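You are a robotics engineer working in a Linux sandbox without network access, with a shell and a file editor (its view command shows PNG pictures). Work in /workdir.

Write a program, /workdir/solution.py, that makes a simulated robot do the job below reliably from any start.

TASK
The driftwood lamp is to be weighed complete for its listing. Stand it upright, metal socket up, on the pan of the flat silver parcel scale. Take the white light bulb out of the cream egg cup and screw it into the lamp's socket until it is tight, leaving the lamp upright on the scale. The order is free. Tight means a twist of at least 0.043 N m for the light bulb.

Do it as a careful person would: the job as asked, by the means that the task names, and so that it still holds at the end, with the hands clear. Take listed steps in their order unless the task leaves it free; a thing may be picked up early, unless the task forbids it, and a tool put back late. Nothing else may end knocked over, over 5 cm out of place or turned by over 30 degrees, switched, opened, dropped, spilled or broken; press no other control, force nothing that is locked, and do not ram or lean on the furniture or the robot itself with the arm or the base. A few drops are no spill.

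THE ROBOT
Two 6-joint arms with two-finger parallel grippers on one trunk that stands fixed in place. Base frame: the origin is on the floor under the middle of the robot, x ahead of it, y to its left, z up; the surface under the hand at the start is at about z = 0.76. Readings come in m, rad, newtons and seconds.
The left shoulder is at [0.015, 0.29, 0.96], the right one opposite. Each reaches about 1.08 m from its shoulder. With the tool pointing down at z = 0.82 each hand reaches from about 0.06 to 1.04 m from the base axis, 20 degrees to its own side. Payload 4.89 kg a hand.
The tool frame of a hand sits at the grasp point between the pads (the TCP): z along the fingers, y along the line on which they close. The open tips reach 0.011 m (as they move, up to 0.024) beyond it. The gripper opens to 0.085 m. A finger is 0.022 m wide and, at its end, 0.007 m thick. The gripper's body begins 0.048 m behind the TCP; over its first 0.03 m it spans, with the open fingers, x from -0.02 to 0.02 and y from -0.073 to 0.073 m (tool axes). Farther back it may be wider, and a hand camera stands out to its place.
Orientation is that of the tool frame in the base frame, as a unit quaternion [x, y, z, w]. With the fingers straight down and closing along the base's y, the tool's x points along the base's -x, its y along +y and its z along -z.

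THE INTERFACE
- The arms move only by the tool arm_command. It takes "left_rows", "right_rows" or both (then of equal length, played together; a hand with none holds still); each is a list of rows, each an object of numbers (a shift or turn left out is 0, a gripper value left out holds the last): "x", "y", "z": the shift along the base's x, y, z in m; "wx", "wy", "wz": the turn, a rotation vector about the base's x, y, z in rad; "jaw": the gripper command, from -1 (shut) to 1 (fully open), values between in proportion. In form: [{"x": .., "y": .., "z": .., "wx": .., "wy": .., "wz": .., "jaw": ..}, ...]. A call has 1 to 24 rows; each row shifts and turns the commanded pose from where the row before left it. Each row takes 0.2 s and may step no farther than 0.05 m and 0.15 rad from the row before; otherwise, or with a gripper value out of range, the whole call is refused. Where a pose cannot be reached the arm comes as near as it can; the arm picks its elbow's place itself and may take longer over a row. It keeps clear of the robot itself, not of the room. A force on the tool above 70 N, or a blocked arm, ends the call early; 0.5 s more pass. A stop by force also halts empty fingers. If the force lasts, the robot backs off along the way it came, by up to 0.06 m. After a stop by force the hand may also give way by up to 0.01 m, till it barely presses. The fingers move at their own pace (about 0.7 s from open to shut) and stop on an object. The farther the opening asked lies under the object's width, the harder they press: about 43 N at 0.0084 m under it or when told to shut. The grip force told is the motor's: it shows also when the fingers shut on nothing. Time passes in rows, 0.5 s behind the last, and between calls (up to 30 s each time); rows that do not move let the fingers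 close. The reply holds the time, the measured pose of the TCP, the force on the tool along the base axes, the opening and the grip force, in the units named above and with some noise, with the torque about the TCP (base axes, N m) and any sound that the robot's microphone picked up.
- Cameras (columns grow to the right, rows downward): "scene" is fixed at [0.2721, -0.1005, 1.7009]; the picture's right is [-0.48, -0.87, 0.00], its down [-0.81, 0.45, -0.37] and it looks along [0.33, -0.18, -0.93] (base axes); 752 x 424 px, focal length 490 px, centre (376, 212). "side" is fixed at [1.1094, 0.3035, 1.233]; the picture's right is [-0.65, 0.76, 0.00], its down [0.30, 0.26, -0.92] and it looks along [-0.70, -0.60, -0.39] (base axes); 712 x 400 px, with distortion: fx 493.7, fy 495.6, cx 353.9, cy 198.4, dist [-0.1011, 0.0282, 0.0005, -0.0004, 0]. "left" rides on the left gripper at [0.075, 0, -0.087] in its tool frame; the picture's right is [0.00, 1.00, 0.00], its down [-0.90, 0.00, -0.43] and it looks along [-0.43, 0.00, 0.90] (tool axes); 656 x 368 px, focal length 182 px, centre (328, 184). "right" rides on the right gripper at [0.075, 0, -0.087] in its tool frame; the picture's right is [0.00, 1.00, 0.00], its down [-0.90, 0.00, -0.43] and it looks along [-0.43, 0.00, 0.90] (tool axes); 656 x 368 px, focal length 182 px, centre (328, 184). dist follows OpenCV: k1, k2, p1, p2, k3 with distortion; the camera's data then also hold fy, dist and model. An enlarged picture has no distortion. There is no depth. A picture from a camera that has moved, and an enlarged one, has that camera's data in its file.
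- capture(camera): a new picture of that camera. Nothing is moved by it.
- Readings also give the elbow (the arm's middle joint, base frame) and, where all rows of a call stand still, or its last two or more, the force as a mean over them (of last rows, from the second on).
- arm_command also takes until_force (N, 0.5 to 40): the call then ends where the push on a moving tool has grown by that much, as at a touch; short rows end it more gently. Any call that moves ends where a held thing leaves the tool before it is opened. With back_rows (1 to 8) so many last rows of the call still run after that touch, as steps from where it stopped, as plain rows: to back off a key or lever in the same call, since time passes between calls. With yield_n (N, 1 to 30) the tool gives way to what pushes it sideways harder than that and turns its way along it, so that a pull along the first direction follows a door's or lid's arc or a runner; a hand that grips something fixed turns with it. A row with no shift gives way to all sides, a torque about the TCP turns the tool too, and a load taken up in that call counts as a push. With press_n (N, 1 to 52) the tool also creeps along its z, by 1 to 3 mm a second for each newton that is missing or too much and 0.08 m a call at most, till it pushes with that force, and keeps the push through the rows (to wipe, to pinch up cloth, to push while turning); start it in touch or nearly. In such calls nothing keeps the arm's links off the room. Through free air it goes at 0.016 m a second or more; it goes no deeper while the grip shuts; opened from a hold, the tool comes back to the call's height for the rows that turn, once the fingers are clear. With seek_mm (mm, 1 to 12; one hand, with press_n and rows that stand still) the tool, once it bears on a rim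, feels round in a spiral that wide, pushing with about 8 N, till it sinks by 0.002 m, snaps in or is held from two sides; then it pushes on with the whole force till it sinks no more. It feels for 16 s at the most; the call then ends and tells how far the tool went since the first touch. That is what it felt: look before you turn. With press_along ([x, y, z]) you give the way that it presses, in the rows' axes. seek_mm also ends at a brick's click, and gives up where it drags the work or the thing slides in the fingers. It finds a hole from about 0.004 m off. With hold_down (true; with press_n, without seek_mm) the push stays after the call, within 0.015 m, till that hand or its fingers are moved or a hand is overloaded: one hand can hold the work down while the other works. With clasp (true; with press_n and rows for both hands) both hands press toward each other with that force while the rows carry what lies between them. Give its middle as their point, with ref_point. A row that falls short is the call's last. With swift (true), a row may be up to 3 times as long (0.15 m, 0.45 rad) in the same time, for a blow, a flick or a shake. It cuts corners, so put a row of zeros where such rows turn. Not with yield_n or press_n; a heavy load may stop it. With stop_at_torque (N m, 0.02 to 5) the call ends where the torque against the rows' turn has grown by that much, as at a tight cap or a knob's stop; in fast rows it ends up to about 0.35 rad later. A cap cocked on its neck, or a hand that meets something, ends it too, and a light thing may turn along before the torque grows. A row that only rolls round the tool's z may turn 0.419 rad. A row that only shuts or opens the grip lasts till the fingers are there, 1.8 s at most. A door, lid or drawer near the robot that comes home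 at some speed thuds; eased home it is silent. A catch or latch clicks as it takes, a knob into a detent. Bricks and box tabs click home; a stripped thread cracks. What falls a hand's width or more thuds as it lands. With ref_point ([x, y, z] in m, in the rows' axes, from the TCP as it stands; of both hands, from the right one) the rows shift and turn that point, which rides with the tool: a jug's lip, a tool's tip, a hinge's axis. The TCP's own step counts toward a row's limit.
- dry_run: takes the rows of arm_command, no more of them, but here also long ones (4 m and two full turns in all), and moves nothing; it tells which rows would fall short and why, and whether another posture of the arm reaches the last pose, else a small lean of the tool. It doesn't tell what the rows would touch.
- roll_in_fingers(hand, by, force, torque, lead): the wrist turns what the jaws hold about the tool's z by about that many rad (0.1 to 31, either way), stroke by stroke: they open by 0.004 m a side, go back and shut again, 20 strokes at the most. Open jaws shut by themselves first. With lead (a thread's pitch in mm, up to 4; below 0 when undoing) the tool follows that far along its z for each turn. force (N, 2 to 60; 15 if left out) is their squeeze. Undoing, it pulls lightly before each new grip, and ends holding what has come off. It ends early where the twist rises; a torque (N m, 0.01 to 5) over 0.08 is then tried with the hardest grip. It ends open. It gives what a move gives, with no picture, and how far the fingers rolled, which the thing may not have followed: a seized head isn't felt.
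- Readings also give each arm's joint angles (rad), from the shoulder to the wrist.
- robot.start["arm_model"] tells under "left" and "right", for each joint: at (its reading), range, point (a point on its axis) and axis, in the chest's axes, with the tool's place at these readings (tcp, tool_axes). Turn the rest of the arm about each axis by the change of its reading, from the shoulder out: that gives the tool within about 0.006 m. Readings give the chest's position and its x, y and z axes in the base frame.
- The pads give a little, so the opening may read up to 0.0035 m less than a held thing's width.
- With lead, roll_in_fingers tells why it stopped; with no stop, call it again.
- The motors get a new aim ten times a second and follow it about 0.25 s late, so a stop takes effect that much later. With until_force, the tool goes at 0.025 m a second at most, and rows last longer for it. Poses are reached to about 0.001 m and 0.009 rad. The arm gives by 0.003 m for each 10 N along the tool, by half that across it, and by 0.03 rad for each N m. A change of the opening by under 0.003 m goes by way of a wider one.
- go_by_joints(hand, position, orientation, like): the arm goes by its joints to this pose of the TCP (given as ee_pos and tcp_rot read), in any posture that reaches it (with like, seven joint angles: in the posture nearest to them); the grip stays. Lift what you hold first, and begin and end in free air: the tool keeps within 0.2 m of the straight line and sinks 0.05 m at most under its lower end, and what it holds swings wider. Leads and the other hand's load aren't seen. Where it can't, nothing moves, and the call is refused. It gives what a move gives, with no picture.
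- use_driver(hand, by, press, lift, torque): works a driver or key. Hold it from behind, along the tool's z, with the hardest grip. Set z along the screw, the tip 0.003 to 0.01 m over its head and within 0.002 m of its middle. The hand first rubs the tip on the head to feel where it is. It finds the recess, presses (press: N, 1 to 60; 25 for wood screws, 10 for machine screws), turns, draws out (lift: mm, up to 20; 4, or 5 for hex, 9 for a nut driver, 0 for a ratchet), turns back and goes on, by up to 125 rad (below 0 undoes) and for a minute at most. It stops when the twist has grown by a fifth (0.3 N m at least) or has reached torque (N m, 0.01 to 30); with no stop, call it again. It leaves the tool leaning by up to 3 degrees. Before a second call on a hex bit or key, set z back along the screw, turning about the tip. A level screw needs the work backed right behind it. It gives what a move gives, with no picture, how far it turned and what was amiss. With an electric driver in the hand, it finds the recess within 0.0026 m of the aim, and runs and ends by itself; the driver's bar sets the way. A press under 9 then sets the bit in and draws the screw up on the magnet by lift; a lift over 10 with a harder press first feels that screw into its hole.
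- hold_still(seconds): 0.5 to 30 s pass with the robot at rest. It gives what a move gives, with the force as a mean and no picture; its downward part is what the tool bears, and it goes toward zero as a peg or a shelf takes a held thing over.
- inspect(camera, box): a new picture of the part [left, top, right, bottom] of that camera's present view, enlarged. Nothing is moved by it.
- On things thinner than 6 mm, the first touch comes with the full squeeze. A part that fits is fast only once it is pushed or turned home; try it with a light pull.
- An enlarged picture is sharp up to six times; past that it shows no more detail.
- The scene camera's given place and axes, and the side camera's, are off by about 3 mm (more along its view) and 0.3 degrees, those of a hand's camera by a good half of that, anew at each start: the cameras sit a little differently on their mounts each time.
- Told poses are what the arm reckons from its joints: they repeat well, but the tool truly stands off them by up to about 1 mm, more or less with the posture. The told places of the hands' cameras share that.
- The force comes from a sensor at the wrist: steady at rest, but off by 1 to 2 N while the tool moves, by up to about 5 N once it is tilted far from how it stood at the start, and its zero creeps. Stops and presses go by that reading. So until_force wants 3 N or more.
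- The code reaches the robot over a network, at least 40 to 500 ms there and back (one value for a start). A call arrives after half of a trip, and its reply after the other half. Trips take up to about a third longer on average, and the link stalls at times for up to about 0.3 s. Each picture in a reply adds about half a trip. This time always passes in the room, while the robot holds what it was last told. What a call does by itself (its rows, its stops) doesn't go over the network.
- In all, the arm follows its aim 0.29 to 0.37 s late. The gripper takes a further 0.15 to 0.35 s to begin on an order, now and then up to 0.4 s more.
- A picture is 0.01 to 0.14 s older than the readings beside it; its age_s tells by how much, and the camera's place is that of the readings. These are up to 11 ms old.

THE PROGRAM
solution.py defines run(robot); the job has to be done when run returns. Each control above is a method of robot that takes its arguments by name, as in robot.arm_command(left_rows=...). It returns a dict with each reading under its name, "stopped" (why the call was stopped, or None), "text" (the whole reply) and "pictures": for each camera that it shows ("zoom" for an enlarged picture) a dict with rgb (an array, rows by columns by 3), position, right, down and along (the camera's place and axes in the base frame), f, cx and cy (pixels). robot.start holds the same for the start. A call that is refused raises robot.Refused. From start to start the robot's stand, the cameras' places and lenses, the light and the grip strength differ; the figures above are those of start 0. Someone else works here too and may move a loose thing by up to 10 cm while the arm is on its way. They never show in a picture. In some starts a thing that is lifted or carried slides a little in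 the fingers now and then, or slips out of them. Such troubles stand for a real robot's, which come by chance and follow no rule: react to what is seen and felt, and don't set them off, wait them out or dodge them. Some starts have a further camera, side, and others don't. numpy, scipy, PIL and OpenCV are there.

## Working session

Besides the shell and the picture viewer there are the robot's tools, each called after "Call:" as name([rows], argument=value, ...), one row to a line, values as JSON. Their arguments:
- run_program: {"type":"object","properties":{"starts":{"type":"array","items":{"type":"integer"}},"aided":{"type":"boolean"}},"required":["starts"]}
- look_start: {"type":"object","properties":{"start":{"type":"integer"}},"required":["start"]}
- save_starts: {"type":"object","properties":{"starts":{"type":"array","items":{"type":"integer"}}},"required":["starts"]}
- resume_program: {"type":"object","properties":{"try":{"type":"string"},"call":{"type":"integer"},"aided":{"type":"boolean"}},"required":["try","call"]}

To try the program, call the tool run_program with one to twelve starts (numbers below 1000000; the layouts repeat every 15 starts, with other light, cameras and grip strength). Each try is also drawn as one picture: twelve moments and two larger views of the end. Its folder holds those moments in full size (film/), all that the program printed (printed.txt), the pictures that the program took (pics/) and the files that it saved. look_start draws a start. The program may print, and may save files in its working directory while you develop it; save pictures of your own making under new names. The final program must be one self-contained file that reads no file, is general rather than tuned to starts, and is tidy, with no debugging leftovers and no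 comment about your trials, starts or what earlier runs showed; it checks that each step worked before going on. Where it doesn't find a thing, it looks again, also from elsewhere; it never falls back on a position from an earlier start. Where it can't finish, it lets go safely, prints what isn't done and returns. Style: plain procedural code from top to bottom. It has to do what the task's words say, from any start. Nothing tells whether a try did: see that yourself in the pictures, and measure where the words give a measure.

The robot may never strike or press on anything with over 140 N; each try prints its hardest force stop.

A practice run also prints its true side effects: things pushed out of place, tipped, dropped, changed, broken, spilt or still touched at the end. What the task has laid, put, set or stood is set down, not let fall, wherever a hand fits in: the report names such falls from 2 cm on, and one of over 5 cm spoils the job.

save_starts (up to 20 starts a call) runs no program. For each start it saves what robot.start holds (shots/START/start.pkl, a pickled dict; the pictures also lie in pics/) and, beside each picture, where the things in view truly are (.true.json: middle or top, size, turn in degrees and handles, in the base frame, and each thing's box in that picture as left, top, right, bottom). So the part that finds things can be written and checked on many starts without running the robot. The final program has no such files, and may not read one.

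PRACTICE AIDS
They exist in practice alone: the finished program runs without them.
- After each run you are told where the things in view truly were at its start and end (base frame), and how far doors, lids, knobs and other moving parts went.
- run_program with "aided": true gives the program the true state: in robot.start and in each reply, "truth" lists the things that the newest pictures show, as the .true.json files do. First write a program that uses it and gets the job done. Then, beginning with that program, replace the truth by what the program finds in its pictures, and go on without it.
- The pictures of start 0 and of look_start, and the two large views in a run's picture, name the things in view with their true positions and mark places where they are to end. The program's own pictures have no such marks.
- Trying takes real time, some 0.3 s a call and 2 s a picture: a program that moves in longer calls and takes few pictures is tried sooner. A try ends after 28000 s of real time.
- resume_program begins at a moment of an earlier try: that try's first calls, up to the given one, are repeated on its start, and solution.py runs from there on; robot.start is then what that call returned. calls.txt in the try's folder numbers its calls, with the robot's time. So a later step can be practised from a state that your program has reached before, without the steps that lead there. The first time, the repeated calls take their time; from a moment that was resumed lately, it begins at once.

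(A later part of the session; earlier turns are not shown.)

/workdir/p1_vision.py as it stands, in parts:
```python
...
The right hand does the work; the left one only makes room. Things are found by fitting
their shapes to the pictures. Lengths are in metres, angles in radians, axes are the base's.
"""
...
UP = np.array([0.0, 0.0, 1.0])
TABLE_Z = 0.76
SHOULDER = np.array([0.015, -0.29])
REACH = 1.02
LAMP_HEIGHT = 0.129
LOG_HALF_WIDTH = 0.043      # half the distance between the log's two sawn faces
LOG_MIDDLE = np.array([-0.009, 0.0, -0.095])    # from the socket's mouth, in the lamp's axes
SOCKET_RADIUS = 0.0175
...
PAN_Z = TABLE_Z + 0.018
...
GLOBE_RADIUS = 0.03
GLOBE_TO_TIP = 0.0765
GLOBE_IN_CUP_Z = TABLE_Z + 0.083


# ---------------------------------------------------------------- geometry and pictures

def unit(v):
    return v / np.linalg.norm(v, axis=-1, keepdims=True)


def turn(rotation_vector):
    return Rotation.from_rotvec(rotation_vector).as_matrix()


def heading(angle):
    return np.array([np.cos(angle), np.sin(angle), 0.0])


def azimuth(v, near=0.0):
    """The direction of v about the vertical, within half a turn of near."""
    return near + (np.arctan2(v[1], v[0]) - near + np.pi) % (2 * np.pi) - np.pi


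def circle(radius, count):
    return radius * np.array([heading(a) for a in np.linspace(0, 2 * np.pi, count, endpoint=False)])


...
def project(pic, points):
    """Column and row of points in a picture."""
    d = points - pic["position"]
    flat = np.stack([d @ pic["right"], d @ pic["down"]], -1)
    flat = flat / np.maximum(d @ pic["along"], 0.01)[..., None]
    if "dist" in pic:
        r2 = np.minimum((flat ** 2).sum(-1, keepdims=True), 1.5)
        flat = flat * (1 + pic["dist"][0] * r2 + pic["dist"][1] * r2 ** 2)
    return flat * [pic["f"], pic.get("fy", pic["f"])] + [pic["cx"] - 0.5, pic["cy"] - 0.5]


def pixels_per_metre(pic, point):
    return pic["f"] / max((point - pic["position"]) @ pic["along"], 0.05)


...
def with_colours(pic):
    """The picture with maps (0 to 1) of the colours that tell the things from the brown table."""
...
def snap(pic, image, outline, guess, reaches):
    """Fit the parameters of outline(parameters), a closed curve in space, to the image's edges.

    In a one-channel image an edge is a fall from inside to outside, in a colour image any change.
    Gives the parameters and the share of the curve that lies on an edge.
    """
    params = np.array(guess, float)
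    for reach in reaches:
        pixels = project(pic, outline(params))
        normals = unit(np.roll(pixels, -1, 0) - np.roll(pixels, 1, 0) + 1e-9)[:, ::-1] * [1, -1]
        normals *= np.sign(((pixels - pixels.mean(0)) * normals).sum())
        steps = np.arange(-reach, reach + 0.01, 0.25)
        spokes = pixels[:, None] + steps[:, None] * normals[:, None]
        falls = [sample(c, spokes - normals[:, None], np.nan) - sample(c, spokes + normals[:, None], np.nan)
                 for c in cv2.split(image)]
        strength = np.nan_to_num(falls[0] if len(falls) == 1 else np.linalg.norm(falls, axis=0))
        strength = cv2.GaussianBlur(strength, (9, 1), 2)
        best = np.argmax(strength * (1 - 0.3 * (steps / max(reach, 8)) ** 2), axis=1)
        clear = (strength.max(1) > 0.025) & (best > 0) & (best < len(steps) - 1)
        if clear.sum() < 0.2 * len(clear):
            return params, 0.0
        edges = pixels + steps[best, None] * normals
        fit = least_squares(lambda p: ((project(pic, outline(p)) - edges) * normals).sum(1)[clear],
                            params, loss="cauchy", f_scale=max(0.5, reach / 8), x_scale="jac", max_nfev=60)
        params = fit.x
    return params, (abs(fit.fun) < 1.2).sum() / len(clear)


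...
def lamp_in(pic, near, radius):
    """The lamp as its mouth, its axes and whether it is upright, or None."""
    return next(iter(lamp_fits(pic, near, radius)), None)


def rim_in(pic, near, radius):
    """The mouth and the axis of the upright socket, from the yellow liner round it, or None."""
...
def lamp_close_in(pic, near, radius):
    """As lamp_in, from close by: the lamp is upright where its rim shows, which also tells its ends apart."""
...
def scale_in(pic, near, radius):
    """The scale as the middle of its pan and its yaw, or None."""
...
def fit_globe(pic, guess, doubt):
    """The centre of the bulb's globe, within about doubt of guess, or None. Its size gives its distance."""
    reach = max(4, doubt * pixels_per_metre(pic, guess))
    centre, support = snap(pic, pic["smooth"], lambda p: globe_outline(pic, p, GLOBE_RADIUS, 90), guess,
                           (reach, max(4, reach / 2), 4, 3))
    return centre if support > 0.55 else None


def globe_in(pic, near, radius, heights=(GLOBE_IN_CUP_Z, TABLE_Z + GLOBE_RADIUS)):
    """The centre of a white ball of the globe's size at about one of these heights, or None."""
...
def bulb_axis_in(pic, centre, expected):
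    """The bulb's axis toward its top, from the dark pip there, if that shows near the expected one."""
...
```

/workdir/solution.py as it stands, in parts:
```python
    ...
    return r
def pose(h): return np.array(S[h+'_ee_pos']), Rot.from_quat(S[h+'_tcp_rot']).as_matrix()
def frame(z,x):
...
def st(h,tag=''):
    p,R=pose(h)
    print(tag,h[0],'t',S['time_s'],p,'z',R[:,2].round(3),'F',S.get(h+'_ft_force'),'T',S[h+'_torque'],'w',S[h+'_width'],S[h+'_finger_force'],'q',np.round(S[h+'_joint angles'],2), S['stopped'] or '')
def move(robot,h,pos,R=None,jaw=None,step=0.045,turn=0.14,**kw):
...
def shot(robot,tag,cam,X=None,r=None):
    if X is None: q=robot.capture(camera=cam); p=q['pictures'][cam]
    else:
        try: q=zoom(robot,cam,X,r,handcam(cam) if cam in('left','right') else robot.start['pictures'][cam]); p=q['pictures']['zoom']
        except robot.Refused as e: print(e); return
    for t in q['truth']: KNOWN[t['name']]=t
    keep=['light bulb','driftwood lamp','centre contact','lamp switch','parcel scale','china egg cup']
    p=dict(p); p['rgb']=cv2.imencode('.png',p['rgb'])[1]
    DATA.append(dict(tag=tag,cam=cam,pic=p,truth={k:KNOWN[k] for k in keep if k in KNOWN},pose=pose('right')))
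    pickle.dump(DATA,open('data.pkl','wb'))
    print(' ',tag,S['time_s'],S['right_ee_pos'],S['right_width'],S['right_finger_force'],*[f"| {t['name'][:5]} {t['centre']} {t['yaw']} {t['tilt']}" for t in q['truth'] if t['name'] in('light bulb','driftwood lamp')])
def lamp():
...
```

```bash
cd /workdir && python3 - <<'EOF'
s=open('p1_vision.py').read()
s=s.replace('''GLOBE_IN_CUP_Z = TABLE_Z + 0.083
''','''GLOBE_IN_CUP_Z = TABLE_Z + 0.083
GLOBE_ENTERED = 0.0635      # height of the globe's centre over the mouth, with the threads just meeting
GLOBE_SEATED = 0.0545       # and with the bulb screwed home
BULB_SQUEEZE = 27.0         # N
TIGHT_TWIST = 0.07          # N m; what is asked for, plus room for the sensor's noise

FINGERS_DOWN = np.diag([-1.0, 1.0, -1.0])
NO_TILT = np.zeros(3)
TRAVEL_Z = 1.02
LEFT_HAND_ASIDE = np.array([0.42, 0.4, 1.08])
LOOKOUTS = np.array([[0.45, -0.25, 1.12], [0.72, -0.3, 1.12], [0.65, -0.05, 1.12], [0.55, -0.42, 1.12]])
WIDE_OPEN = 0.085
''')
open('p1_vision.py','w').write(s)
EOF
cat > p2_motion.py <<'EOF'


# ---------------------------------------------------------------- moving the hand
# A hand's orientation is its roll about the vertical, then its tilt (a level rotation vector).

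latest = {}     # the newest readings, and what has been learnt about the hand and its camera


def keep(reply):
    """Keep the readings of a reply. Gives why its call was stopped, or None."""
    latest.update(reply)
    return reply["stopped"]


def tool(hand="right"):
    return np.array(latest[hand + "_ee_pos"]), Rotation.from_quat(latest[hand + "_tcp_rot"]).as_matrix()


def pointing(roll, tilt=NO_TILT):
    return turn(tilt) @ turn(roll * UP) @ FINGERS_DOWN


def tilt_to(direction):
    """The tilt that takes the vertical to this direction."""
    axis = np.cross(UP, direction)
    return axis * np.arctan2(np.linalg.norm(axis), direction[2]) / max(np.linalg.norm(axis), 1e-9)


def roll_and_tilt(axes, hand="right"):
    joints = latest[hand + "_joint angles"]
    tilt = tilt_to(-axes[:, 2])
    return azimuth(turn(-tilt) @ -axes[:, 0], joints[0] - joints[6]), tilt


def row(shift=(0, 0, 0), rotation=(0, 0, 0)):
    values = [*shift, *rotation, 2 * latest["opening"] / WIDE_OPEN - 1]
    return dict(zip(("x", "y", "z", "wx", "wy", "wz", "jaw"), map(float, values)))


def follow(robot, poses, hand="right", **options):
    """Go through these poses, one a row. Gives why the arm stopped early, or None."""
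    for first in range(0, len(poses), 24):
        part = [tool(hand), *poses[first:first + 24]]
        rows = [row(b[0] - a[0], Rotation.from_matrix(b[1] @ a[1].T).as_rotvec()) for a, b in zip(part, part[1:])]
        stopped = keep(robot.arm_command(**{hand + "_rows": rows}, **options))
        if stopped:
            return stopped
    return None


def go(robot, position, roll, tilt=NO_TILT, step=0.04, hand="right", **options):
    """Go straight to a pose. Gives why the arm stopped early, or None."""
    here, axes = tool(hand)
    start, end = np.hstack([here, *roll_and_tilt(axes, hand)]), np.hstack([position, roll, tilt])
    change = end - start
    count = int(max(np.linalg.norm(change[:3]) / step, (abs(change[3]) + np.linalg.norm(change[4:])) / 0.135)) + 1
    poses = [(p[:3], pointing(p[3], p[4:])) for p in np.linspace(start, end, count + 1)[1:]]
    return follow(robot, poses, hand, **options)


def shift(robot, by, step=0.04, **options):
    here, axes = tool()
    return go(robot, here + by, *roll_and_tilt(axes), step, **options)


def travel(robot, position, roll, tilt=NO_TILT):
    """Take the empty hand to a pose; over any distance it keeps above the things on the table."""
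    here = tool()[0]
    stopped = None
    if np.linalg.norm((position - here)[:2]) > 0.07:
        if here[2] < TRAVEL_Z - 0.01:
            stopped = shift(robot, (TRAVEL_Z - here[2]) * UP)
        if position[2] < TRAVEL_Z - 0.01:
            stopped = stopped or go(robot, [*position[:2], TRAVEL_Z], roll, tilt)
    if stopped or go(robot, position, roll, tilt):
        raise RuntimeError("the arm was stopped on its way")


def set_fingers(robot, opening):
    latest["opening"] = opening
    keep(robot.arm_command(right_rows=[row()]))


def holds(radius):
    return abs(latest["right_width"] - 2 * radius) < 0.004 and latest["right_finger_force"] > 5


def lower_to_touch(robot, free, most, force=4):
    """Go down briskly through the free height, then slowly till there is a touch. Gives whether there was."""
    if free > 0.004 and shift(robot, -free * UP, 0.005, until_force=force + 1):
        return True
    return shift(robot, -most * UP, 0.002, until_force=force) is not None


def working_roll(point):
    """A roll from which the wrist has half a clockwise turn to spare over this point."""
    return azimuth(point[:2] - SHOULDER) + 0.4


# ---------------------------------------------------------------- looking

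def corrected(pic):
    return dict(pic, position=pic["position"] + tool()[1] @ latest["camera error"])


def picture(robot, camera):
    pic = robot.capture(camera=camera)["pictures"][camera]
    return with_colours(corrected(pic) if camera == "right" else pic)


def hand_camera(robot):
    """The right hand's camera in the tool's own axes."""
    pic = robot.capture(camera="right")["pictures"]["right"]
    here, axes = tool()
    return dict(pic, position=(pic["position"] - here) @ axes, **{k: pic[k] @ axes for k in ("right", "down", "along")})


def close_picture(robot, point, radius):
    """The hand camera's enlarged picture of what lies within radius of a point."""
    here, axes = tool()
    camera, local = latest["camera"], (point - here) @ axes
    size = np.array(camera["rgb"].shape[1::-1])
    half = np.clip(radius * pixels_per_metre(camera, local), 20, size[1] / 2)
    middle = np.clip(project(camera, local), half, size - half)
    box = [int(edge) for edge in (*(middle - half), *(middle + half))]
    return with_colours(corrected(robot.inspect(camera="right", box=box)["pictures"]["zoom"]))


def search(robot, name, spot_in, confirm, last_seen=None):
    """Look for a thing where it was last seen, then with both cameras from one lookout after another."""
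    found = None if last_seen is None else confirm(last_seen)
    if found is not None:
        return found
    for lookout in LOOKOUTS:
        travel(robot, lookout, 0.0)
        for camera in ("scene", "right"):
            guess = spot_in(picture(robot, camera), SHOULDER, REACH)
            found = None if guess is None else confirm(guess)
            if found is not None:
                return found
    raise RuntimeError(f"the {name} was not found")


# ---------------------------------------------------------------- the lamp onto the scale

def scale_again(robot, scale):
    """The scale as it is now, if it shows near where it was."""
    return (scale_in(picture(robot, "right"), scale["pan"], 0.16)
            or scale_in(picture(robot, "scene"), scale["pan"], 0.16))


def lamp_swing(lamp, scale):
    """The turn that sets the lamp across the pan with its cord trailing, so that it can't stand on it."""
    cord_end = lamp["axes"][:, 0]
    across = heading(scale["yaw"] + np.pi / 2 + 0.15)
    across *= 1 if across @ (lamp["mouth"] + 0.15 * cord_end - scale["pan"]) > 0 else -1
    return azimuth(across, azimuth(cord_end)) - azimuth(cord_end)


def lamp_grip(lamp, scale):
    """The pose in which the hand takes the socket. The fingers close along the log, clear of the switch."""
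    socket = lamp["axes"][:, 2]
    position = lamp["mouth"] - 0.018 * socket
    if not lamp["upright"]:
        return position, azimuth(socket, azimuth(position[:2] - SHOULDER)), 0.5 * np.cross(UP, socket)
    best = -lamp_swing(lamp, scale) / 2
    rolls = [azimuth(side * lamp["axes"][:, 1], best) for side in (1, -1)]
    return position, min(rolls, key=lambda roll: abs(roll - best)), NO_TILT


def hover_over_lamp(robot, lamp, scale):
    """Come before the grip and look, till the lamp is seen where it was last. Gives it, or None."""
    for distance in (0.19, 0.09, 0.09, 0.09, 0.09, 0.09):
        position, roll, tilt = lamp_grip(lamp, scale)
        travel(robot, position + distance * turn(tilt) @ UP, roll, tilt)
        middle = lamp["mouth"] - LAMP_HEIGHT / 2 * lamp["axes"][:, 2]
        seen = lamp_close_in(close_picture(robot, middle, 0.1), middle, 0.15)
        if (seen and distance < 0.1 and np.linalg.norm(seen["mouth"] - lamp["mouth"]) < 0.007
                and abs(lamp_grip(seen, scale)[1] - roll) < 0.15):
            return seen
        lamp = seen or lamp_in(picture(robot, "right"), middle, 0.2)
        if lamp is None:
            break
    return None


def take_socket(robot, lamp, scale):
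    """Grip the lamp by its socket. Gives whether that worked; if not, the hand is drawn back."""
    position, roll, tilt = lamp_grip(lamp, scale)
    back = turn(tilt) @ UP
    set_fingers(robot, 0.066)
    if not go(robot, position, roll, tilt, 0.005, until_force=6):
        set_fingers(robot, 0.0)
        keep(robot.hold_still(seconds=0.5))
        if holds(SOCKET_RADIUS):
            latest["strength"] = latest["right_finger_force"]
            return True
        set_fingers(robot, 0.066)
    shift(robot, 0.09 * back)
    return False


def release_lamp(robot, height):
    """Set the lamp down from this height, if it is still held, and lift the hand off it."""
    if holds(SOCKET_RADIUS) and not lower_to_touch(robot, height - 0.008, 0.045):
        raise RuntimeError("the lamp met nothing to stand on")
    set_fingers(robot, 0.066)
    shift(robot, 0.08 * UP, 0.02)


def stand_lamp_up(robot, lamp):
    """Roll the held lamp over its lower edge, just clear of the table. Gives where it should now be."""
    socket, mouth = lamp["axes"][:, 2], lamp["mouth"]
    hinge, pivot = np.cross(socket, UP), mouth - 0.085 * socket
    here, axes = tool()
    poses = [(here + 0.003 * UP, axes)]
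    for angle in np.linspace(0, np.pi / 2 - 0.03, 20):
        moved = pivot + turn(angle * hinge) @ (mouth - pivot)
        moved[2] = TABLE_Z + 0.007 + LAMP_HEIGHT * np.sin(angle) + LOG_HALF_WIDTH * np.cos(angle)
        poses.append((moved + turn(angle * hinge) @ (here - mouth), turn(angle * hinge) @ axes))
    follow(robot, poses)
    release_lamp(robot, 0.007)
    return {"mouth": moved, "axes": turn(np.pi / 2 * hinge) @ lamp["axes"], "upright": True}


def carry_lamp(robot, lamp, scale):
    """Carry the held, upright lamp low over the table and onto the pan. Gives where it should now be."""
    here, axes = tool()
    in_hand = (lamp["mouth"] - here) @ axes
    roll = roll_and_tilt(axes)[0]
    swing = lamp_swing(lamp, scale)
    halt = scale["pan"] + 0.21 * turn((swing - 0.3) * UP) @ lamp["axes"][:, 0]
    height = 0.018
    stopped = (shift(robot, height * UP, 0.006)
               or go(robot, [*halt[:2], here[2] + height], roll + swing, step=0.02))
    scale = None if stopped or not holds(SOCKET_RADIUS) else scale_again(robot, scale)
    if scale and lamp_sag(robot, in_hand) < 0.009:
        swing = lamp_swing(lamp, scale)
        place = scale["pan"] - LOG_MIDDLE[0] * turn(swing * UP) @ lamp["axes"][:, 0]
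        place[2] = PAN_Z + height + LAMP_HEIGHT - 0.018
        if not shift(robot, (place[2] - tool()[0][2]) * UP, 0.01):
            go(robot, place, roll + swing, step=0.02)
    here, swung = tool()
    release_lamp(robot, height)
    return {"mouth": here + swung @ in_hand - height * UP, "axes": swung @ axes.T @ lamp["axes"], "upright": True}


def lamp_sag(robot, in_hand):
    """How far the socket has slid down between the fingers, as far as that shows."""
    here, axes = tool()
    mouth = here + axes @ in_hand
    rim = rim_in(close_picture(robot, mouth, 0.04), mouth - 0.006 * UP, 0.015)
    return 0.0 if rim is None else mouth[2] - rim["mouth"][2]


def measure_socket(robot, mouth):
    """The socket's rim from two opposite sides, or None. What the two differ by is the camera's error."""
    rims = []
    for roll in working_roll(mouth) - np.array([np.pi, 0]):
        travel(robot, mouth + 0.05 * UP, roll)
        rims.append(rim_in(close_picture(robot, mouth, 0.035), mouth, 0.015))
    if None in rims or np.linalg.norm(rims[0]["mouth"] - rims[1]["mouth"]) > 0.014:
        return None
    rim = {key: (rims[0][key] + rims[1][key]) / 2 for key in ("mouth", "axis")}
    latest["camera error"] += (rim["mouth"] - rims[1]["mouth"]) @ tool()[1]
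    return rim


def put_lamp_on_scale(robot, lamp=None):
    """Work on till the lamp is seen upright in the middle of the pan. Gives the lamp."""
    scale = search(robot, "scale", scale_in, lambda guess: guess)
    for _ in range(10):
        lamp = search(robot, "lamp", lamp_in, lambda guess: hover_over_lamp(robot, guess, scale), lamp)
        foot = lamp["mouth"] + lamp["axes"] @ LOG_MIDDLE
        if np.linalg.norm((foot - scale["pan"])[:2]) < 0.3:
            seen = scale_again(robot, scale)
            scale = seen or search(robot, "scale", scale_in, lambda guess: guess)
            if seen is None:
                continue
        if lamp["upright"] and np.linalg.norm((foot - scale["pan"])[:2]) < 0.02:
            rim = measure_socket(robot, lamp["mouth"])
            if rim is None:
                continue
            lamp = dict(lamp, mouth=rim["mouth"])
            if np.linalg.norm(rim["axis"][:2]) < 0.035:
                return lamp
            position, roll, _ = lamp_grip(lamp, scale)
            travel(robot, position + 0.07 * UP, roll)
        if take_socket(robot, lamp, scale):
            lamp = carry_lamp(robot, lamp, scale) if lamp["upright"] else stand_lamp_up(robot, lamp)
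    raise RuntimeError("the lamp could not be stood on the pan")


# ---------------------------------------------------------------- the bulb into the lamp

def hover_over_bulb(robot, globe):
    """Come over the bulb and look, till it is seen where it was last. Gives its centre and axis, or None."""
    for distance in (0.15, 0.08, 0.08, 0.08, 0.08, 0.08):
        travel(robot, globe + distance * UP, 0.0)
        pic = close_picture(robot, globe, 0.065)
        seen = globe_in(pic, globe, 0.04)
        if seen is not None and distance < 0.1 and np.linalg.norm(seen - globe) < 0.006:
            return {"centre": seen, "axis": bulb_axis_in(pic, seen, UP)}
        globe = globe_in(picture(robot, "right"), globe, 0.16) if seen is None else seen
        if globe is None:
            break
    return None


def grip_globe(robot, centre, roll):
    """Take the globe from above, firmly but with care for the glass. Gives whether it is held."""
    if go(robot, centre - 0.004 * UP, roll, step=0.005, until_force=6):
        return False
    set_fingers(robot, 2 * GLOBE_RADIUS - 0.0015 - 0.0105 * min(BULB_SQUEEZE / latest["strength"], 1.2))
    keep(robot.hold_still(seconds=0.5))
    return holds(GLOBE_RADIUS)


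def bulb_in_hand(robot):
    """The centre and axis of the bulb between the fingers, or None."""
    here, axes = tool()
    pic = close_picture(robot, here + 0.005 * axes[:, 2], 0.05)
    for along in (-0.004, 0.006, -0.014, 0.016):
        for across in (0, 0.007, -0.007):
            centre = fit_globe(pic, here + axes @ [across, 0, along], 0.006)
            if centre is not None:
                axis = bulb_axis_in(pic, centre, UP)
                return {"centre": centre, "axis": UP if axis is None else axis}
    return None


def fetch_bulb(robot, mouth):
    """Take the bulb and bring it beside the socket, where the camera sees both. Gives whether that worked."""
    set_fingers(robot, WIDE_OPEN)
    bulb = search(robot, "bulb", globe_in, lambda guess: hover_over_bulb(robot, guess))
    roll = working_roll(mouth)
    beside = mouth + 0.07 * heading(roll) + (GLOBE_TO_TIP + 0.02) * UP
    halt = mouth + 0.2 * unit((bulb["centre"] - mouth) * [1, 1, 0])
    halt[2] = bulb["centre"][2] + 0.06
    if grip_globe(robot, bulb["centre"], 0.0):
        stopped = (shift(robot, 0.064 * UP, 0.008) or go(robot, halt, roll, step=0.025)
                   or go(robot, beside, roll, step=0.02))
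        if not stopped and holds(GLOBE_RADIUS):
            return True
    let_go(robot)
    return False


def twist(robot, angle, rows, centre, press, **options):
    """Turn the held bulb clockwise about the upright line through centre, and keep it pressed down."""
    return keep(robot.arm_command(
        right_rows=[row(rotation=-angle / rows * UP)] * rows, press_n=press, hold_down=True,
        ref_point=((centre - tool()[0]) * [1, 1, 0]).tolist(), **options))


def start_bulb(robot, mouth):
    """Set the held bulb into the socket and give it its first half turn. Gives the mouth, or None."""
    roll = working_roll(mouth)
    for offset in np.vstack([np.zeros((2, 3)), circle(0.0012, 4)]):
        go(robot, mouth + 0.07 * heading(roll) + (GLOBE_TO_TIP + 0.03) * UP, roll, step=0.02)
        rim = (rim_in(close_picture(robot, mouth, 0.04), mouth, 0.015)
               or rim_in(close_picture(robot, mouth, 0.13), mouth, 0.12))
        if rim is None:
            break
        moved, mouth = np.linalg.norm(rim["mouth"] - mouth), rim["mouth"]
        if moved > 0.01:
            continue
        for height in (0.022, 0.008, 0.004):
            bulb = bulb_in_hand(robot) if holds(GLOBE_RADIUS) else None
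            if bulb is None:
                return None
            here, axes = tool()
            level = turn(-tilt_to(bulb["axis"]))
            from_globe = level @ (here - bulb["centre"])
            go(robot, mouth + offset + (GLOBE_TO_TIP + height) * UP + from_globe, *roll_and_tilt(level @ axes), 0.012)
        lower_to_touch(robot, 0, 0.03, 3)
        twist(robot, 0, 3, mouth, 5)
        twist(robot, np.pi, 24, mouth, 5, stop_at_torque=0.08)
        bulb = bulb_in_hand(robot)
        centre = tool()[0] - from_globe if bulb is None else bulb["centre"]
        if holds(GLOBE_RADIUS) and abs(centre[2] - mouth[2] - GLOBE_ENTERED) < 0.004:
            return mouth
        shift(robot, 0.035 * UP, 0.005)
    return None


def tighten(robot, centre, zero):
    """Turn on in small steps. Gives whether the twist, measured at rest, came to that of a tight bulb."""
    for _ in range(20):
        twist(robot, 0.07, 2, centre, 10)
        if not holds(GLOBE_RADIUS):
            break
        if mean_twist(robot, 2) - zero > TIGHT_TWIST and mean_twist(robot, 8) - zero > TIGHT_TWIST:
            return True
    return False


def mean_twist(robot, count):
    readings = []
    for _ in range(count):
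        keep(robot.hold_still(seconds=0.5))
        readings.append(latest["right_torque"][2])
    return np.mean(readings)


def screw_bulb(robot, mouth):
    """Turn the bulb in, half a turn with each new grip, till it is seated and tight."""
    roll = working_roll(mouth)
    resisted = False
    for _ in range(16):
        set_fingers(robot, 0.078)
        go(robot, tool()[0], roll)
        bulb = bulb_in_hand(robot)
        zero = mean_twist(robot, 8) if resisted else 0.0
        if bulb is None or not grip_globe(robot, bulb["centre"], roll):
            raise RuntimeError("the bulb did not stay in the socket")
        twist(robot, 0, 3, bulb["centre"], 7)
        if not resisted:
            resisted = twist(robot, np.pi, 24, bulb["centre"], 7, stop_at_torque=0.06) is not None
        elif tighten(robot, bulb["centre"], zero):
            if bulb["centre"][2] - mouth[2] > GLOBE_SEATED + 0.003:
                raise RuntimeError("the bulb jammed before it was seated")
            return
        else:
            resisted = False
    raise RuntimeError("the bulb did not come tight")


def put_bulb_in_lamp(robot, lamp):
    for _ in range(4):
        if fetch_bulb(robot, lamp["mouth"]):
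            mouth = start_bulb(robot, lamp["mouth"])
            if mouth is not None:
                screw_bulb(robot, mouth)
                return mouth
            raise RuntimeError("the bulb could not be set into the socket")
    raise RuntimeError("the bulb could not be brought to the socket")


def check_result(robot, mouth):
    """Take the hand away and see that the bulb stands straight and screwed home in the lamp."""
    set_fingers(robot, WIDE_OPEN)
    shift(robot, 0.09 * UP, 0.02)
    seated = mouth + GLOBE_SEATED * UP
    centre = globe_in(close_picture(robot, seated, 0.065), seated, 0.03, [seated[2]])
    travel(robot, LOOKOUTS[0], 0.0)
    if centre is None or abs(centre[2] - seated[2]) > 0.004:
        raise RuntimeError("the bulb is not seen seated in the lamp at the end")


def let_go(robot):
    """Set down whatever is held, open the fingers and lift the hand clear."""
    if latest["right_width"] > 0.01 and latest["right_finger_force"] > 5 and latest["right_ft_force"][2] < 3:
        shift(robot, (TABLE_Z + 0.02 - tool()[0][2]) * UP, 0.004, until_force=4)
    set_fingers(robot, WIDE_OPEN)
    shift(robot, 0.1 * UP, 0.02)


def run(robot):
    latest.update({"opening": WIDE_OPEN, "strength": 43.0, "camera error": np.zeros(3)})
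    keep(robot.start)
    undone = "the lamp is not standing on the scale, and the bulb is not in it"
    try:
        latest["camera"] = hand_camera(robot)
        go(robot, LEFT_HAND_ASIDE, 0.0, hand="left")
        lamp = put_lamp_on_scale(robot)
        undone = "the bulb is not tight in the lamp"
        mouth = put_bulb_in_lamp(robot, lamp)
        check_result(robot, mouth)
        print("Done: the lamp stands on the scale with its bulb screwed tight.")
    except (RuntimeError, robot.Refused) as trouble:
        print(f"Not done: {undone} ({trouble}).")
        let_go(robot)
EOF
cat > p3_trace.py <<'EOF'


# ---- development trace
import functools as _ft
np.set_printoptions(precision=4, suppress=True, linewidth=250)
_log = open('log.txt', 'w'); _depth = [0]
def _fmt(v):
    if isinstance(v, dict):
        if 'rgb' in v: return 'pic'
        return '{' + ' '.join(f"{k}={_fmt(x)}" if k != 'axes' else f"yaw={np.degrees(azimuth(x[:,0])):.0f}" for k, x in v.items()) + '}'
    if isinstance(v, str): return v[:90]
    if isinstance(v, (float, np.floating)): return f'{v:.4f}'
    return str(v)
def _wrap(name):
    f = globals()[name]
    def g(*a, **k):
        _depth[0] += 1
        try: r = f(*a, **k)
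        finally: _depth[0] -= 1
        L = latest
        s = f"{L['time_s']:6.1f}{' '*_depth[0]} {name} -> {_fmt(r)}"
        if name in _pose: s += f" @{L['right_ee_pos']} w{L['right_width']} {L['right_finger_force']} F{L['right_ft_force']} T{L['right_torque']}"
        print(s, file=_log, flush=True)
        return r
    globals()[name] = g
_pose = 'take_socket lower_to_touch grip_globe twist fetch_bulb bulb_in_hand let_go'.split()
for _n in _pose + 'lamp_in lamp_close_in scale_in globe_in lamp_sag measure_socket hover_over_bulb start_bulb mean_twist tighten stand_lamp_up carry_lamp'.split():
    if _n in globals(): _wrap(_n)
_keep = keep
def keep(reply):
    x = [l for l in reply['text'].split('\n') if 'sound' in l.lower() or 'heard' in l.lower()]
    if x or (reply['stopped'] and 'as was asked' not in reply['stopped'] and 'amount asked' not in reply['stopped']):
        print('  !!', reply.get('time_s'), reply.get('right_ee_pos'), reply.get('right_width'), reply['stopped'], x, file=_log, flush=True)
    return _keep(reply)
EOF
cat > mk.sh <<'EOF'
#!/bin/sh
cd /workdir; if [ "$1" = final ]; then cat p1_vision.py p2_motion.py > solution.py; else cat p1_vision.py p2_motion.py p3_trace.py $1 > solution.py; fi; python3 -m py_compile solution.py
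EOF
chmod +x mk.sh; ./mk.sh
```

```text
(no output)
```

Call:
run_program(starts=[1,4,8])

```text
start 1: the program ran to its end; ended at 315 s after 165 calls; force stops 0; side effects: none; picture: runs/008_start1/film.png
truly, at the start (base frame, m): driftwood lamp middle [0.689, -0.044, 0.803], turned 178.0 degrees; parcel scale pan top [0.553, -0.55, 0.778], turned -90.0 degrees; lamp cord middle [0.698, -0.395, 0.764]; lamp plug middle [0.835, -0.46, 0.769], turned 0.0 degrees; parcel scale middle [0.535, -0.55, 0.769], turned -90.0 degrees; lamp switch middle [0.681, -0.014, 0.806], slid to 0.0 (shut 0.0, open 0.007); spray cleaner trigger middle [0.952, -0.635, 0.985], turned to -0.0 degrees (shut 0.0, open 20.0); spray cleaner middle [0.94, -0.6, 0.895], turned 110.0 degrees; sponge middle [0.925, -0.47, 0.776]; parcel scale tare button middle [0.449, -0.605, 0.779], slid to -0.0 (shut 0.0, open 0.002); blue egg cup middle [0.93, -0.335, 0.791], turned -90.0 degrees; light bulb middle [0.9, -0.22, 0.819], turned -90.0 degrees; china egg cup middle [0.9, -0.22, 0.781], turned -90.0 degrees; woven basket middle [0.869, 0.077, 0.847], turned -90.0 degrees; towel tassel middle [0.801, -0.003, 0.782]; towel tassel middle [0.813, -0.009, 0.778]
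truly, at the end (base frame, m): driftwood lamp middle [0.581, -0.347, 0.825], turned 100.0 degrees; parcel scale pan top [0.553, -0.55, 0.778], turned -90.0 degrees; centre contact middle [0.579, -0.339, 0.867], slid to -0.0 (shut 0.0, open 0.002); lamp switch middle [0.577, -0.339, 0.854], slid to 0.0 (shut 0.0, open 0.007); lamp cord middle [0.689, -0.415, 0.764]; coffee mug middle [0.569, 0.496, 0.819], turned -90.0 degrees; parcel scale middle [0.535, -0.55, 0.769], turned -90.0 degrees; china coaster middle [0.568, 0.506, 0.766], turned -90.0 degrees; footed bowl middle [0.678, 0.412, 0.794], turned -90.0 degrees; lamp plug middle [0.835, -0.46, 0.769], turned 0.0 degrees; parcel scale tare button middle [0.449, -0.605, 0.779], slid to -0.0 (shut 0.0, open 0.002); light bulb middle [0.9, -0.22, 0.819], turned -90.0 degrees; blue egg cup middle [0.93, -0.335, 0.791], turned -90.0 degrees; china egg cup middle [0.9, -0.22, 0.781], turned -90.0 degrees
truly, parts that move: lamp switch slides from 0 (shut) to 7 (open) mm: 0 at the start, 0 to 0 on the way, 0 at the end; spray cleaner trigger turns from 0 (shut) to 20 (open) degrees: -0 at the start, -0 to -0 on the way, -0 at the end; parcel scale tare button slides from 0 (shut) to 2 (open) mm: -0 at the start, -0 to -0 on the way, -0 at the end; centre contact slides from 0 (shut) to 2 (open) mm: -0 at the start, -0 to -0 on the way, -0 at the end
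Not done: the lamp is not standing on the scale, and the bulb is not in it (the lamp could not be stood on the pan).

start 4: the program ran to its end; ended at 276 s after 169 calls; force stops 0; side effects: none; picture: runs/008_start4/film.png
truly, at the start (base frame, m): driftwood lamp middle [0.689, -0.044, 0.803], turned 178.0 degrees; parcel scale pan top [0.553, -0.55, 0.778], turned -90.0 degrees; parcel scale middle [0.535, -0.55, 0.769], turned -90.0 degrees; lamp cord middle [0.698, -0.395, 0.764]; parcel scale tare button middle [0.449, -0.605, 0.779], slid to -0.0 (shut 0.0, open 0.002); towel tassel middle [0.801, -0.003, 0.782]; woven basket middle [0.869, 0.078, 0.847], turned -90.0 degrees; towel tassel middle [0.813, -0.008, 0.778]; towel tassel middle [0.831, -0.013, 0.78]; fringed towel middle [0.861, 0.075, 0.78], its own corners [[0.92, 0.136, 0.783], [0.922, 0.013, 0.776], [0.929, 0.014, 0.797], [0.925, 0.136, 0.793]], 26% lying open; plastic wrap middle [0.863, 0.229, 0.798]; footed bowl middle [0.677, 0.413, 0.794], turned -90.0 degrees; towel tassel middle [0.846, -0.014, 0.782]; espresso cup middle [0.851, 0.229, 0.797], turned -90.0 degrees; round wooden tray middle [0.866, 0.07, 0.771], turned -90.0 degrees; lamp plug middle [0.835, -0.46, 0.769], turned 0.0 degrees
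truly, at the end (base frame, m): driftwood lamp middle [0.563, -0.549, 0.843], turned 86.0 degrees; parcel scale pan top [0.553, -0.55, 0.778], turned -90.0 degrees; coffee mug middle [0.569, 0.496, 0.819], turned -90.0 degrees; light bulb middle [0.564, -0.54, 0.938], turned 77.0 degrees; china coaster middle [0.568, 0.506, 0.766], turned -90.0 degrees; footed bowl middle [0.677, 0.413, 0.794], turned -90.0 degrees; lamp switch middle [0.56, -0.539, 0.872], slid to 0.0 (shut 0.0, open 0.007)
truly, parts that move: parcel scale tare button slides from 0 (shut) to 2 (open) mm: -0 at the start, -0 to -0 on the way, -0 at the end; lamp switch slides from 0 (shut) to 7 (open) mm: 0 at the start, 0 to 0 on the way, 0 at the end; centre contact slides from 0 (shut) to 2 (open) mm: -0 at the start, -0 to 1.2 on the way, 1.2 at the end
Done: the lamp stands on the scale with its bulb screwed tight.

start 8: the program ran to its end; ended at 252 s after 145 calls; force stops 0; side effects: lamp/cap broken; picture: runs/008_start8/film.png
truly, at the start (base frame, m): driftwood lamp middle [0.639, -0.044, 0.803], turned 178.0 degrees; parcel scale pan top [0.503, -0.55, 0.778], turned -90.0 degrees; parcel scale middle [0.485, -0.55, 0.769], turned -90.0 degrees; lamp switch middle [0.631, -0.014, 0.806], slid to 0.0 (shut 0.0, open 0.007); parcel scale tare button middle [0.399, -0.605, 0.779], slid to -0.0 (shut 0.0, open 0.002); lamp cord middle [0.648, -0.395, 0.764]; lamp plug middle [0.785, -0.46, 0.769], turned 0.0 degrees; towel tassel middle [0.751, -0.003, 0.782]; towel tassel middle [0.763, -0.008, 0.778]; woven basket middle [0.819, 0.078, 0.847], turned -90.0 degrees; towel tassel middle [0.781, -0.013, 0.78]; towel tassel middle [0.796, -0.014, 0.782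]; towel tassel middle [0.815, -0.014, 0.782]; fringed towel middle [0.811, 0.075, 0.78], its own corners [[0.87, 0.136, 0.783], [0.872, 0.013, 0.776], [0.879, 0.014, 0.797], [0.875, 0.136, 0.793]], 26% lying open; spray cleaner trigger middle [0.903, -0.634, 0.985], turned to -0.0 degrees (shut 0.0, open 20.0); spray cleaner middle [0.89, -0.6, 0.895], turned 110.0 degrees
truly, at the end (base frame, m): driftwood lamp middle [0.504, -0.545, 0.843], turned 91.0 degrees; parcel scale pan top [0.503, -0.55, 0.778], turned -90.0 degrees; lamp switch middle [0.501, -0.536, 0.872], slid to 0.0 (shut 0.0, open 0.007); parcel scale middle [0.485, -0.55, 0.769], turned -90.0 degrees; coffee mug middle [0.519, 0.496, 0.819], turned -90.0 degrees; parcel scale tare button middle [0.399, -0.605, 0.779], slid to -0.0 (shut 0.0, open 0.002); lamp cord middle [0.637, -0.446, 0.767]; china coaster middle [0.518, 0.506, 0.766], turned -90.0 degrees; footed bowl middle [0.627, 0.413, 0.794], turned -90.0 degrees; lamp plug middle [0.785, -0.46, 0.769], turned 2.0 degrees; smoked glass leaf dish middle [0.674, 0.528, 0.772], turned -90.0 degrees; spray cleaner trigger middle [0.903, -0.634, 0.985], turned to -0.0 degrees (shut 0.0, open 20.0); spray cleaner middle [0.89, -0.6, 0.895], turned 110.0 degrees
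truly, parts that move: lamp switch slides from 0 (shut) to 7 (open) mm: 0 at the start, 0 to 0 on the way, 0 at the end; parcel scale tare button slides from 0 (shut) to 2 (open) mm: -0 at the start, -0 to -0 on the way, -0 at the end; spray cleaner trigger turns from 0 (shut) to 20 (open) degrees: -0 at the start, -0 to -0 on the way, -0 at the end; centre contact slides from 0 (shut) to 2 (open) mm: -0 at the start, -0 to -0 on the way, -0 at the end
Not done: the bulb is not tight in the lamp (the bulb could not be set into the socket).
```

```bash
cd /workdir && sed -n 1,32p runs/008_start1/log.txt | cut -c1-170; echo ======; grep -A48 -m1 measure_socket runs/008_start8/log.txt | cut -c1-200; echo ...; tail -8 runs/008_start8/log.txt | cut -c1-250
```

```text
   6.2 scale_in -> {pan=[ 0.6938 -0.4468  0.778 ] yaw=5.8136}
   9.8 lamp_in -> {mouth=[0.6917 0.0214 0.803 ] yaw=177 upright=False score=0.8220}
  16.5 lamp_close_in -> {mouth=[0.6817 0.0243 0.803 ] yaw=178 upright=False score=1.0440}
  19.8 lamp_close_in -> {mouth=[0.682  0.0241 0.803 ] yaw=178 upright=False score=1.3022}
  31.2 take_socket -> True @[0.681, 0.0059, 0.803] w0.0351 29.2 F[1.8, 0.2, 2.4] T[0.02, 0.33, 0.0]
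  38.5  lower_to_touch -> True @[0.6784, -0.0585, 0.876] w0.0351 29.1 F[-0.6, 0.8, -3.2] T[-0.03, -0.05, -0.15]
  42.5 stand_lamp_up -> {mouth=[ 0.6786 -0.0583  0.8972] yaw=178 upright=True}
  45.2 lamp_close_in -> {mouth=[ 0.677  -0.0568  0.8866] yaw=178 upright=True}
  48.5 lamp_close_in -> {mouth=[ 0.677  -0.0568  0.8861] yaw=178 upright=True}
  60.2 take_socket -> True @[0.6772, -0.057, 0.8674] w0.0356 28.4 F[0.6, -0.2, 0.6] T[0.0, 0.08, 0.02]
  66.2  scale_in -> None
  66.2  scale_in -> None
  71.5  lower_to_touch -> True @[0.8155, -0.2757, 0.8724] w0.0356 28.4 F[0.3, -0.3, -1.0] T[0.06, 0.02, 0.02]
  75.5 carry_lamp -> {mouth=[ 0.8157 -0.2755  0.886 ] yaw=72 upright=True}
  77.7 lamp_close_in -> {mouth=[ 0.8268 -0.2769  0.8849] yaw=70 upright=True}
  80.7 lamp_close_in -> {mouth=[ 0.8269 -0.2771  0.8863] yaw=71 upright=True}
  80.7 scale_in -> None
  80.7 scale_in -> None
  88.7 scale_in -> None
  88.7 scale_in -> {pan=[ 0.5524 -0.547   0.778 ] yaw=-0.0007}
  95.3 lamp_close_in -> {mouth=[ 0.8263 -0.2771  0.8863] yaw=70 upright=True}
  98.7 lamp_close_in -> {mouth=[ 0.8269 -0.2771  0.8861] yaw=70 upright=True}
 110.1 take_socket -> True @[0.8262, -0.2769, 0.8675] w0.0351 29.1 F[0.6, -0.7, 0.4] T[-0.06, 0.12, 0.03]
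 115.9  scale_in -> None
 115.9  scale_in -> None
 121.9  lower_to_touch -> True @[0.5847, -0.3398, 0.8668] w0.0351 29.1 F[0.6, 0.2, -1.6] T[0.07, 0.04, -0.01]
 125.9 carry_lamp -> {mouth=[ 0.5855 -0.3393  0.8859] yaw=98 upright=True}
 127.8 lamp_close_in -> {mouth=[ 0.5751 -0.3465  0.8878] yaw=103 upright=True}
 130.8 lamp_close_in -> {mouth=[ 0.5744 -0.3466  0.8892] yaw=102 upright=True}
 130.8 scale_in -> {pan=[ 0.5521 -0.5472  0.778 ] yaw=0.0045}
 142.8 take_socket -> True @[0.5757, -0.3457, 0.872] w0.0359 28.7 F[1.6, 1.5, 0.7] T[0.18, 0.1, -0.07]
 146.2  scale_in -> None
======
  90.4 measure_socket -> {mouth=[ 0.5062 -0.5431  0.9042] axis=[ 0.0062 -0.0068  1.    ]}
  96.0  globe_in -> [ 0.8525 -0.2232  0.8305]
 101.0   globe_in -> [ 0.8494 -0.2189  0.8396]
 102.7   globe_in -> [ 0.8495 -0.2189  0.8397]
 102.7  hover_over_bulb -> {centre=[ 0.8495 -0.2189  0.8397] axis=[0.002 0.002 1.   ]}
 110.2  grip_globe -> True @[0.8492, -0.2189, 0.8361] w0.0592 24.1 F[-0.2, 0.3, 1.5] T[-0.03, -0.05, 0.01]
 118.7 fetch_bulb -> True @[0.5761, -0.5478, 1.0012] w0.0592 24.0 F[-0.7, 0.7, 0.0] T[-0.1, -0.09, -0.01]
 119.8  bulb_in_hand -> {centre=[ 0.5771 -0.5484  1.0187] axis=[ 0.0214 -0.0078  0.9997]} @[0.5764, -0.5488, 1.0104] w0.0592 23.9 F[-0.7, 0.6, -0.4] T[-0.09, -0.1, -0.01]
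 122.9  bulb_in_hand -> {centre=[ 0.5047 -0.5424  1.0103] axis=[-0.19    0.0136  0.9817]} @[0.5041, -0.5429, 0.9947] w0.06 22.7 F[-0.3, 1.0, 0.3] T[-0.14, -0.04, 0.01]
 125.1  bulb_in_hand -> {centre=[ 0.5064 -0.5433  0.9897] axis=[-0.0058  0.0025  1.    ]} @[0.503, -0.5435, 0.9747] w0.06 22.2 F[-0.7, 0.3, 0.0] T[-0.05, -0.1, 0.01]
 128.5  lower_to_touch -> True @[0.502, -0.5428, 0.9646] w0.06 22.4 F[-0.2, 0.2, 2.0] T[-0.04, -0.08, 0.03]
 130.0  twist -> None @[0.5022, -0.5429, 0.9643] w0.06 21.6 F[0.0, 0.1, 6.5] T[0.01, 0.03, 0.01]
  !! 132.8 [0.5046, -0.5353, 0.9648] 0.06 stopped in row 11 (right hand): the arm was blocked (forearm on something outside); the commanded pose is now the measured one []
 132.8  twist -> stopped in row 11 (right hand): the arm was blocked (forearm on something outside); the co @[0.5046, -0.5353, 0.9648] w0.06 22.1 F[0.8, -0.5, 2.6] T[-0.03, -0.13, 0.02]
 132.8  bulb_in_hand -> {centre=[ 0.506  -0.5383  0.9803] axis=[0.4254 0.0186 0.9048]} @[0.5046, -0.5353, 0.9648] w0.06 22.1 F[0.8, -0.5, 2.6] T[-0.03, -0.13, 0.02]
 139.3  bulb_in_hand -> {centre=[ 0.5784 -0.55    1.0272] axis=[-0.1975  0.0143  0.9802]} @[0.5765, -0.5502, 1.0119] w0.06 22.1 F[-0.5, 0.5, -0.5] T[-0.09, -0.07, -0.01]
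 143.5  bulb_in_hand -> {centre=[ 0.5062 -0.5387  1.0029] axis=[-0.0064 -0.0055  1.    ]} @[0.5013, -0.5389, 0.9884] w0.06 22.2 F[0.0, 0.1, 0.2] T[0.0, -0.01, 0.02]
 145.8  bulb_in_hand -> {centre=[ 0.5065 -0.5396  0.9893] axis=[-0.0055  0.0064  1.    ]} @[0.5016, -0.5398, 0.9744] w0.06 22.2 F[-0.1, 0.5, 0.2] T[-0.07, -0.03, 0.02]
 149.6  lower_to_touch -> True @[0.5021, -0.5394, 0.9648] w0.06 22.1 F[-0.1, -0.5, 1.3] T[0.08, -0.04, 0.0]
 151.0  twist -> None @[0.5022, -0.5394, 0.9645] w0.0604 21.4 F[-0.6, -0.2, 5.7] T[0.06, -0.03, 0.0]
  !! 154.7 [0.5049, -0.5178, 0.9654] 0.06 stopped in row 9 (right hand): the arm was blocked (forearm on something outside); the commanded pose is now the measured one []
 154.7  twist -> stopped in row 9 (right hand): the arm was blocked (forearm on something outside); the com @[0.5049, -0.5178, 0.9654] w0.06 22.0 F[-0.1, 0.3, 0.1] T[-0.06, -0.02, 0.02]
 154.7  bulb_in_hand -> {centre=[ 0.5078 -0.5215  0.98  ] axis=[0.0375 0.0116 0.9992]} @[0.5049, -0.5178, 0.9654] w0.06 22.0 F[-0.1, 0.3, 0.1] T[-0.06, -0.02, 0.02]
 160.9  bulb_in_hand -> {centre=[ 0.5787 -0.5447  1.0263] axis=[-0.2006  0.0222  0.9794]} @[0.5768, -0.5452, 1.011] w0.06 21.6 F[-1.0, 0.9, -0.4] T[-0.14, -0.16, 0.01]
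 164.7  bulb_in_hand -> {centre=[ 0.5077 -0.5358  1.0035] axis=[-0.0064 -0.0055  1.    ]} @[0.5028, -0.5361, 0.9885] w0.06 21.9 F[-0.1, -0.4, 0.3] T[0.06, -0.03, 0.0]
 167.3  bulb_in_hand -> {centre=[ 0.5068 -0.5373  0.9893] axis=[-0.0061 -0.0016  1.    ]} @[0.5022, -0.5378, 0.9743] w0.06 22.2 F[-0.1, 0.3, 0.3] T[-0.05, -0.02, 0.02]
 171.3  lower_to_touch -> True @[0.5029, -0.5374, 0.9649] w0.06 22.4 F[0.4, -0.5, 0.9] T[0.06, 0.02, 0.0]
 172.8  twist -> None @[0.5028, -0.5375, 0.9648] w0.06 21.5 F[0.1, 0.3, 3.4] T[0.02, -0.01, 0.0]
  !! 176.5 [0.5046, -0.5175, 0.9642] 0.06 stopped in row 9 (right hand): the arm was blocked (forearm on something outside); the commanded pose is now the measured one []
 176.5  twist -> stopped in row 9 (right hand): the arm was blocked (forearm on something outside); the com @[0.5046, -0.5175, 0.9642] w0.06 22.3 F[0.5, -0.3, -0.6] T[0.05, 0.07, 0.02]
 176.5  bulb_in_hand -> {centre=[ 0.5074 -0.5211  0.979 ] axis=[0.041  0.0133 0.9991]} @[0.5046, -0.5175, 0.9642] w0.06 22.3 F[0.5, -0.3, -0.6] T[0.05, 0.07, 0.02]
 182.9  bulb_in_hand -> {centre=[ 0.5779 -0.5425  1.0269] axis=[-0.1927  0.0276  0.9809]} @[0.576, -0.5429, 1.0112] w0.06 22.0 F[-0.6, 1.0, -0.3] T[-0.15, -0.09, 0.0]
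 186.8  bulb_in_hand -> {centre=[ 0.5065 -0.5347  1.0032] axis=[-0.0111 -0.0132  0.9999]} @[0.5017, -0.5346, 0.9886] w0.06 22.3 F[0.7, -0.1, 0.0] T[0.01, 0.09, 0.01]
 189.2  bulb_in_hand -> {centre=[ 0.5059 -0.534   0.9893] axis=[-0.0058  0.0024  1.    ]} @[0.5008, -0.5343, 0.9744] w0.06 22.1 F[0.0, 0.0, 0.6] T[0.02, -0.02, 0.02]
 193.4  lower_to_touch -> True @[0.5001, -0.5346, 0.965] w0.06 22.2 F[-0.3, 0.1, 0.9] T[-0.02, -0.07, 0.01]
 194.9  twist -> None @[0.5003, -0.5346, 0.9647] w0.06 22.8 F[-0.6, 0.2, 4.6] T[0.0, -0.03, 0.01]
  !! 199.2 [0.5052, -0.5147, 0.9657] 0.06 stopped in row 12 (right hand): the arm was blocked (forearm on something outside); the commanded pose is now the measured one []
 199.2  twist -> stopped in row 12 (right hand): the arm was blocked (forearm on something outside); the co @[0.5052, -0.5147, 0.9657] w0.06 22.4 F[0.7, 0.1, -0.3] T[-0.01, 0.09, 0.02]
 199.2  bulb_in_hand -> {centre=[ 0.5064 -0.5191  0.98  ] axis=[-0.0198 -0.0138  0.9997]} @[0.5052, -0.5147, 0.9657] w0.06 22.4 F[0.7, 0.1, -0.3] T[-0.01, 0.09, 0.02]
 206.0  bulb_in_hand -> {centre=[ 0.578  -0.5405  1.0266] axis=[-0.1962  0.0318  0.98  ]} @[0.5762, -0.5409, 1.0114] w0.06 22.2 F[-0.6, 1.6, 1.0] T[-0.23, -0.09, 0.0]
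 209.9  bulb_in_hand -> {centre=[ 0.5042 -0.5352  1.0035] axis=[-0.0111 -0.0132  0.9999]} @[0.4995, -0.5352, 0.9887] w0.06 22.5 F[-0.1, 0.0, -0.1] T[0.0, -0.03, -0.01]
 212.2  bulb_in_hand -> {centre=[ 0.5043 -0.535   0.9889] axis=[-0.0058  0.0025  1.    ]} @[0.4994, -0.535, 0.9738] w0.06 22.2 F[-0.4, -0.2, 0.3] T[0.02, -0.07, 0.01]
 216.0  lower_to_touch -> True @[0.4997, -0.5351, 0.9652] w0.06 22.4 F[0.0, 0.5, 0.8] T[-0.06, -0.05, 0.02]
 217.5  twist -> None @[0.4997, -0.5351, 0.9651] w0.06 22.4 F[-0.1, 0.5, 3.3] T[-0.03, -0.02, 0.02]
  !! 221.2 [0.5047, -0.5241, 0.9658] 0.06 stopped in row 10 (right hand): the arm was blocked (forearm on something outside); the commanded pose is now the measured one []
 221.2  twist -> stopped in row 10 (right hand): the arm was blocked (forearm on something outside); the co @[0.5047, -0.5241, 0.9658] w0.06 22.0 F[0.7, 1.0, 4.3] T[-0.15, 0.02, 0.03]
 221.2  bulb_in_hand -> {centre=[ 0.5058 -0.5212  0.98  ] axis=[-0.0333 -0.0208  0.9992]} @[0.5047, -0.5241, 0.9658] w0.06 22.0 F[0.7, 1.0, 4.3] T[-0.15, 0.02, 0.03]
 227.2  bulb_in_hand -> {centre=[ 0.5775 -0.5406  1.0271] axis=[-0.1967  0.0247  0.9802]} @[0.5756, -0.541, 1.0112] w0.06 22.6 F[-0.6, 0.5, -0.4] T[-0.09, -0.08, -0.01]
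 230.8  bulb_in_hand -> {centre=[ 0.5051 -0.537   1.0035] axis=[-0.0148 -0.0088  0.9999]} @[0.5, -0.5372, 0.9887] w0.06 21.8 F[0.4, 0.1, -0.3] T[0.01, 0.06, 0.01]
...
 237.1  lower_to_touch -> True @[0.5015, -0.5371, 0.9647] w0.06 21.8 F[0.2, 0.8, 1.5] T[-0.1, -0.04, 0.03]
 238.5  twist -> None @[0.5013, -0.5372, 0.9645] w0.0604 21.6 F[0.7, 0.2, 5.4] T[0.03, 0.02, 0.01]
  !! 242.1 [0.5026, -0.5162, 0.9656] 0.06 stopped in row 11 (right hand): the arm was blocked (forearm on something outside); the commanded pose is now the measured one []
 242.1  twist -> stopped in row 11 (right hand): the arm was blocked (forearm on something outside); the co @[0.5026, -0.5162, 0.9656] w0.06 22.5 F[0.3, -0.5, -0.2] T[0.07, 0.04, 0.01]
 242.1  bulb_in_hand -> {centre=[ 0.5047 -0.52    0.9801] axis=[-0.029  -0.0187  0.9994]} @[0.5026, -0.5162, 0.9656] w0.06 22.5 F[0.3, -0.5, -0.2] T[0.07, 0.04, 0.01]
 245.6 start_bulb -> None
  !! 252.0 [0.5023, -0.5161, 1.0628] 0.0852 None ['heard: crash']
 252.0 let_go -> None @[0.5023, -0.5161, 1.0628] w0.0852 0.0 F[0.3, 0.9, 0.5] T[-0.14, 0.05, 0.01]
```

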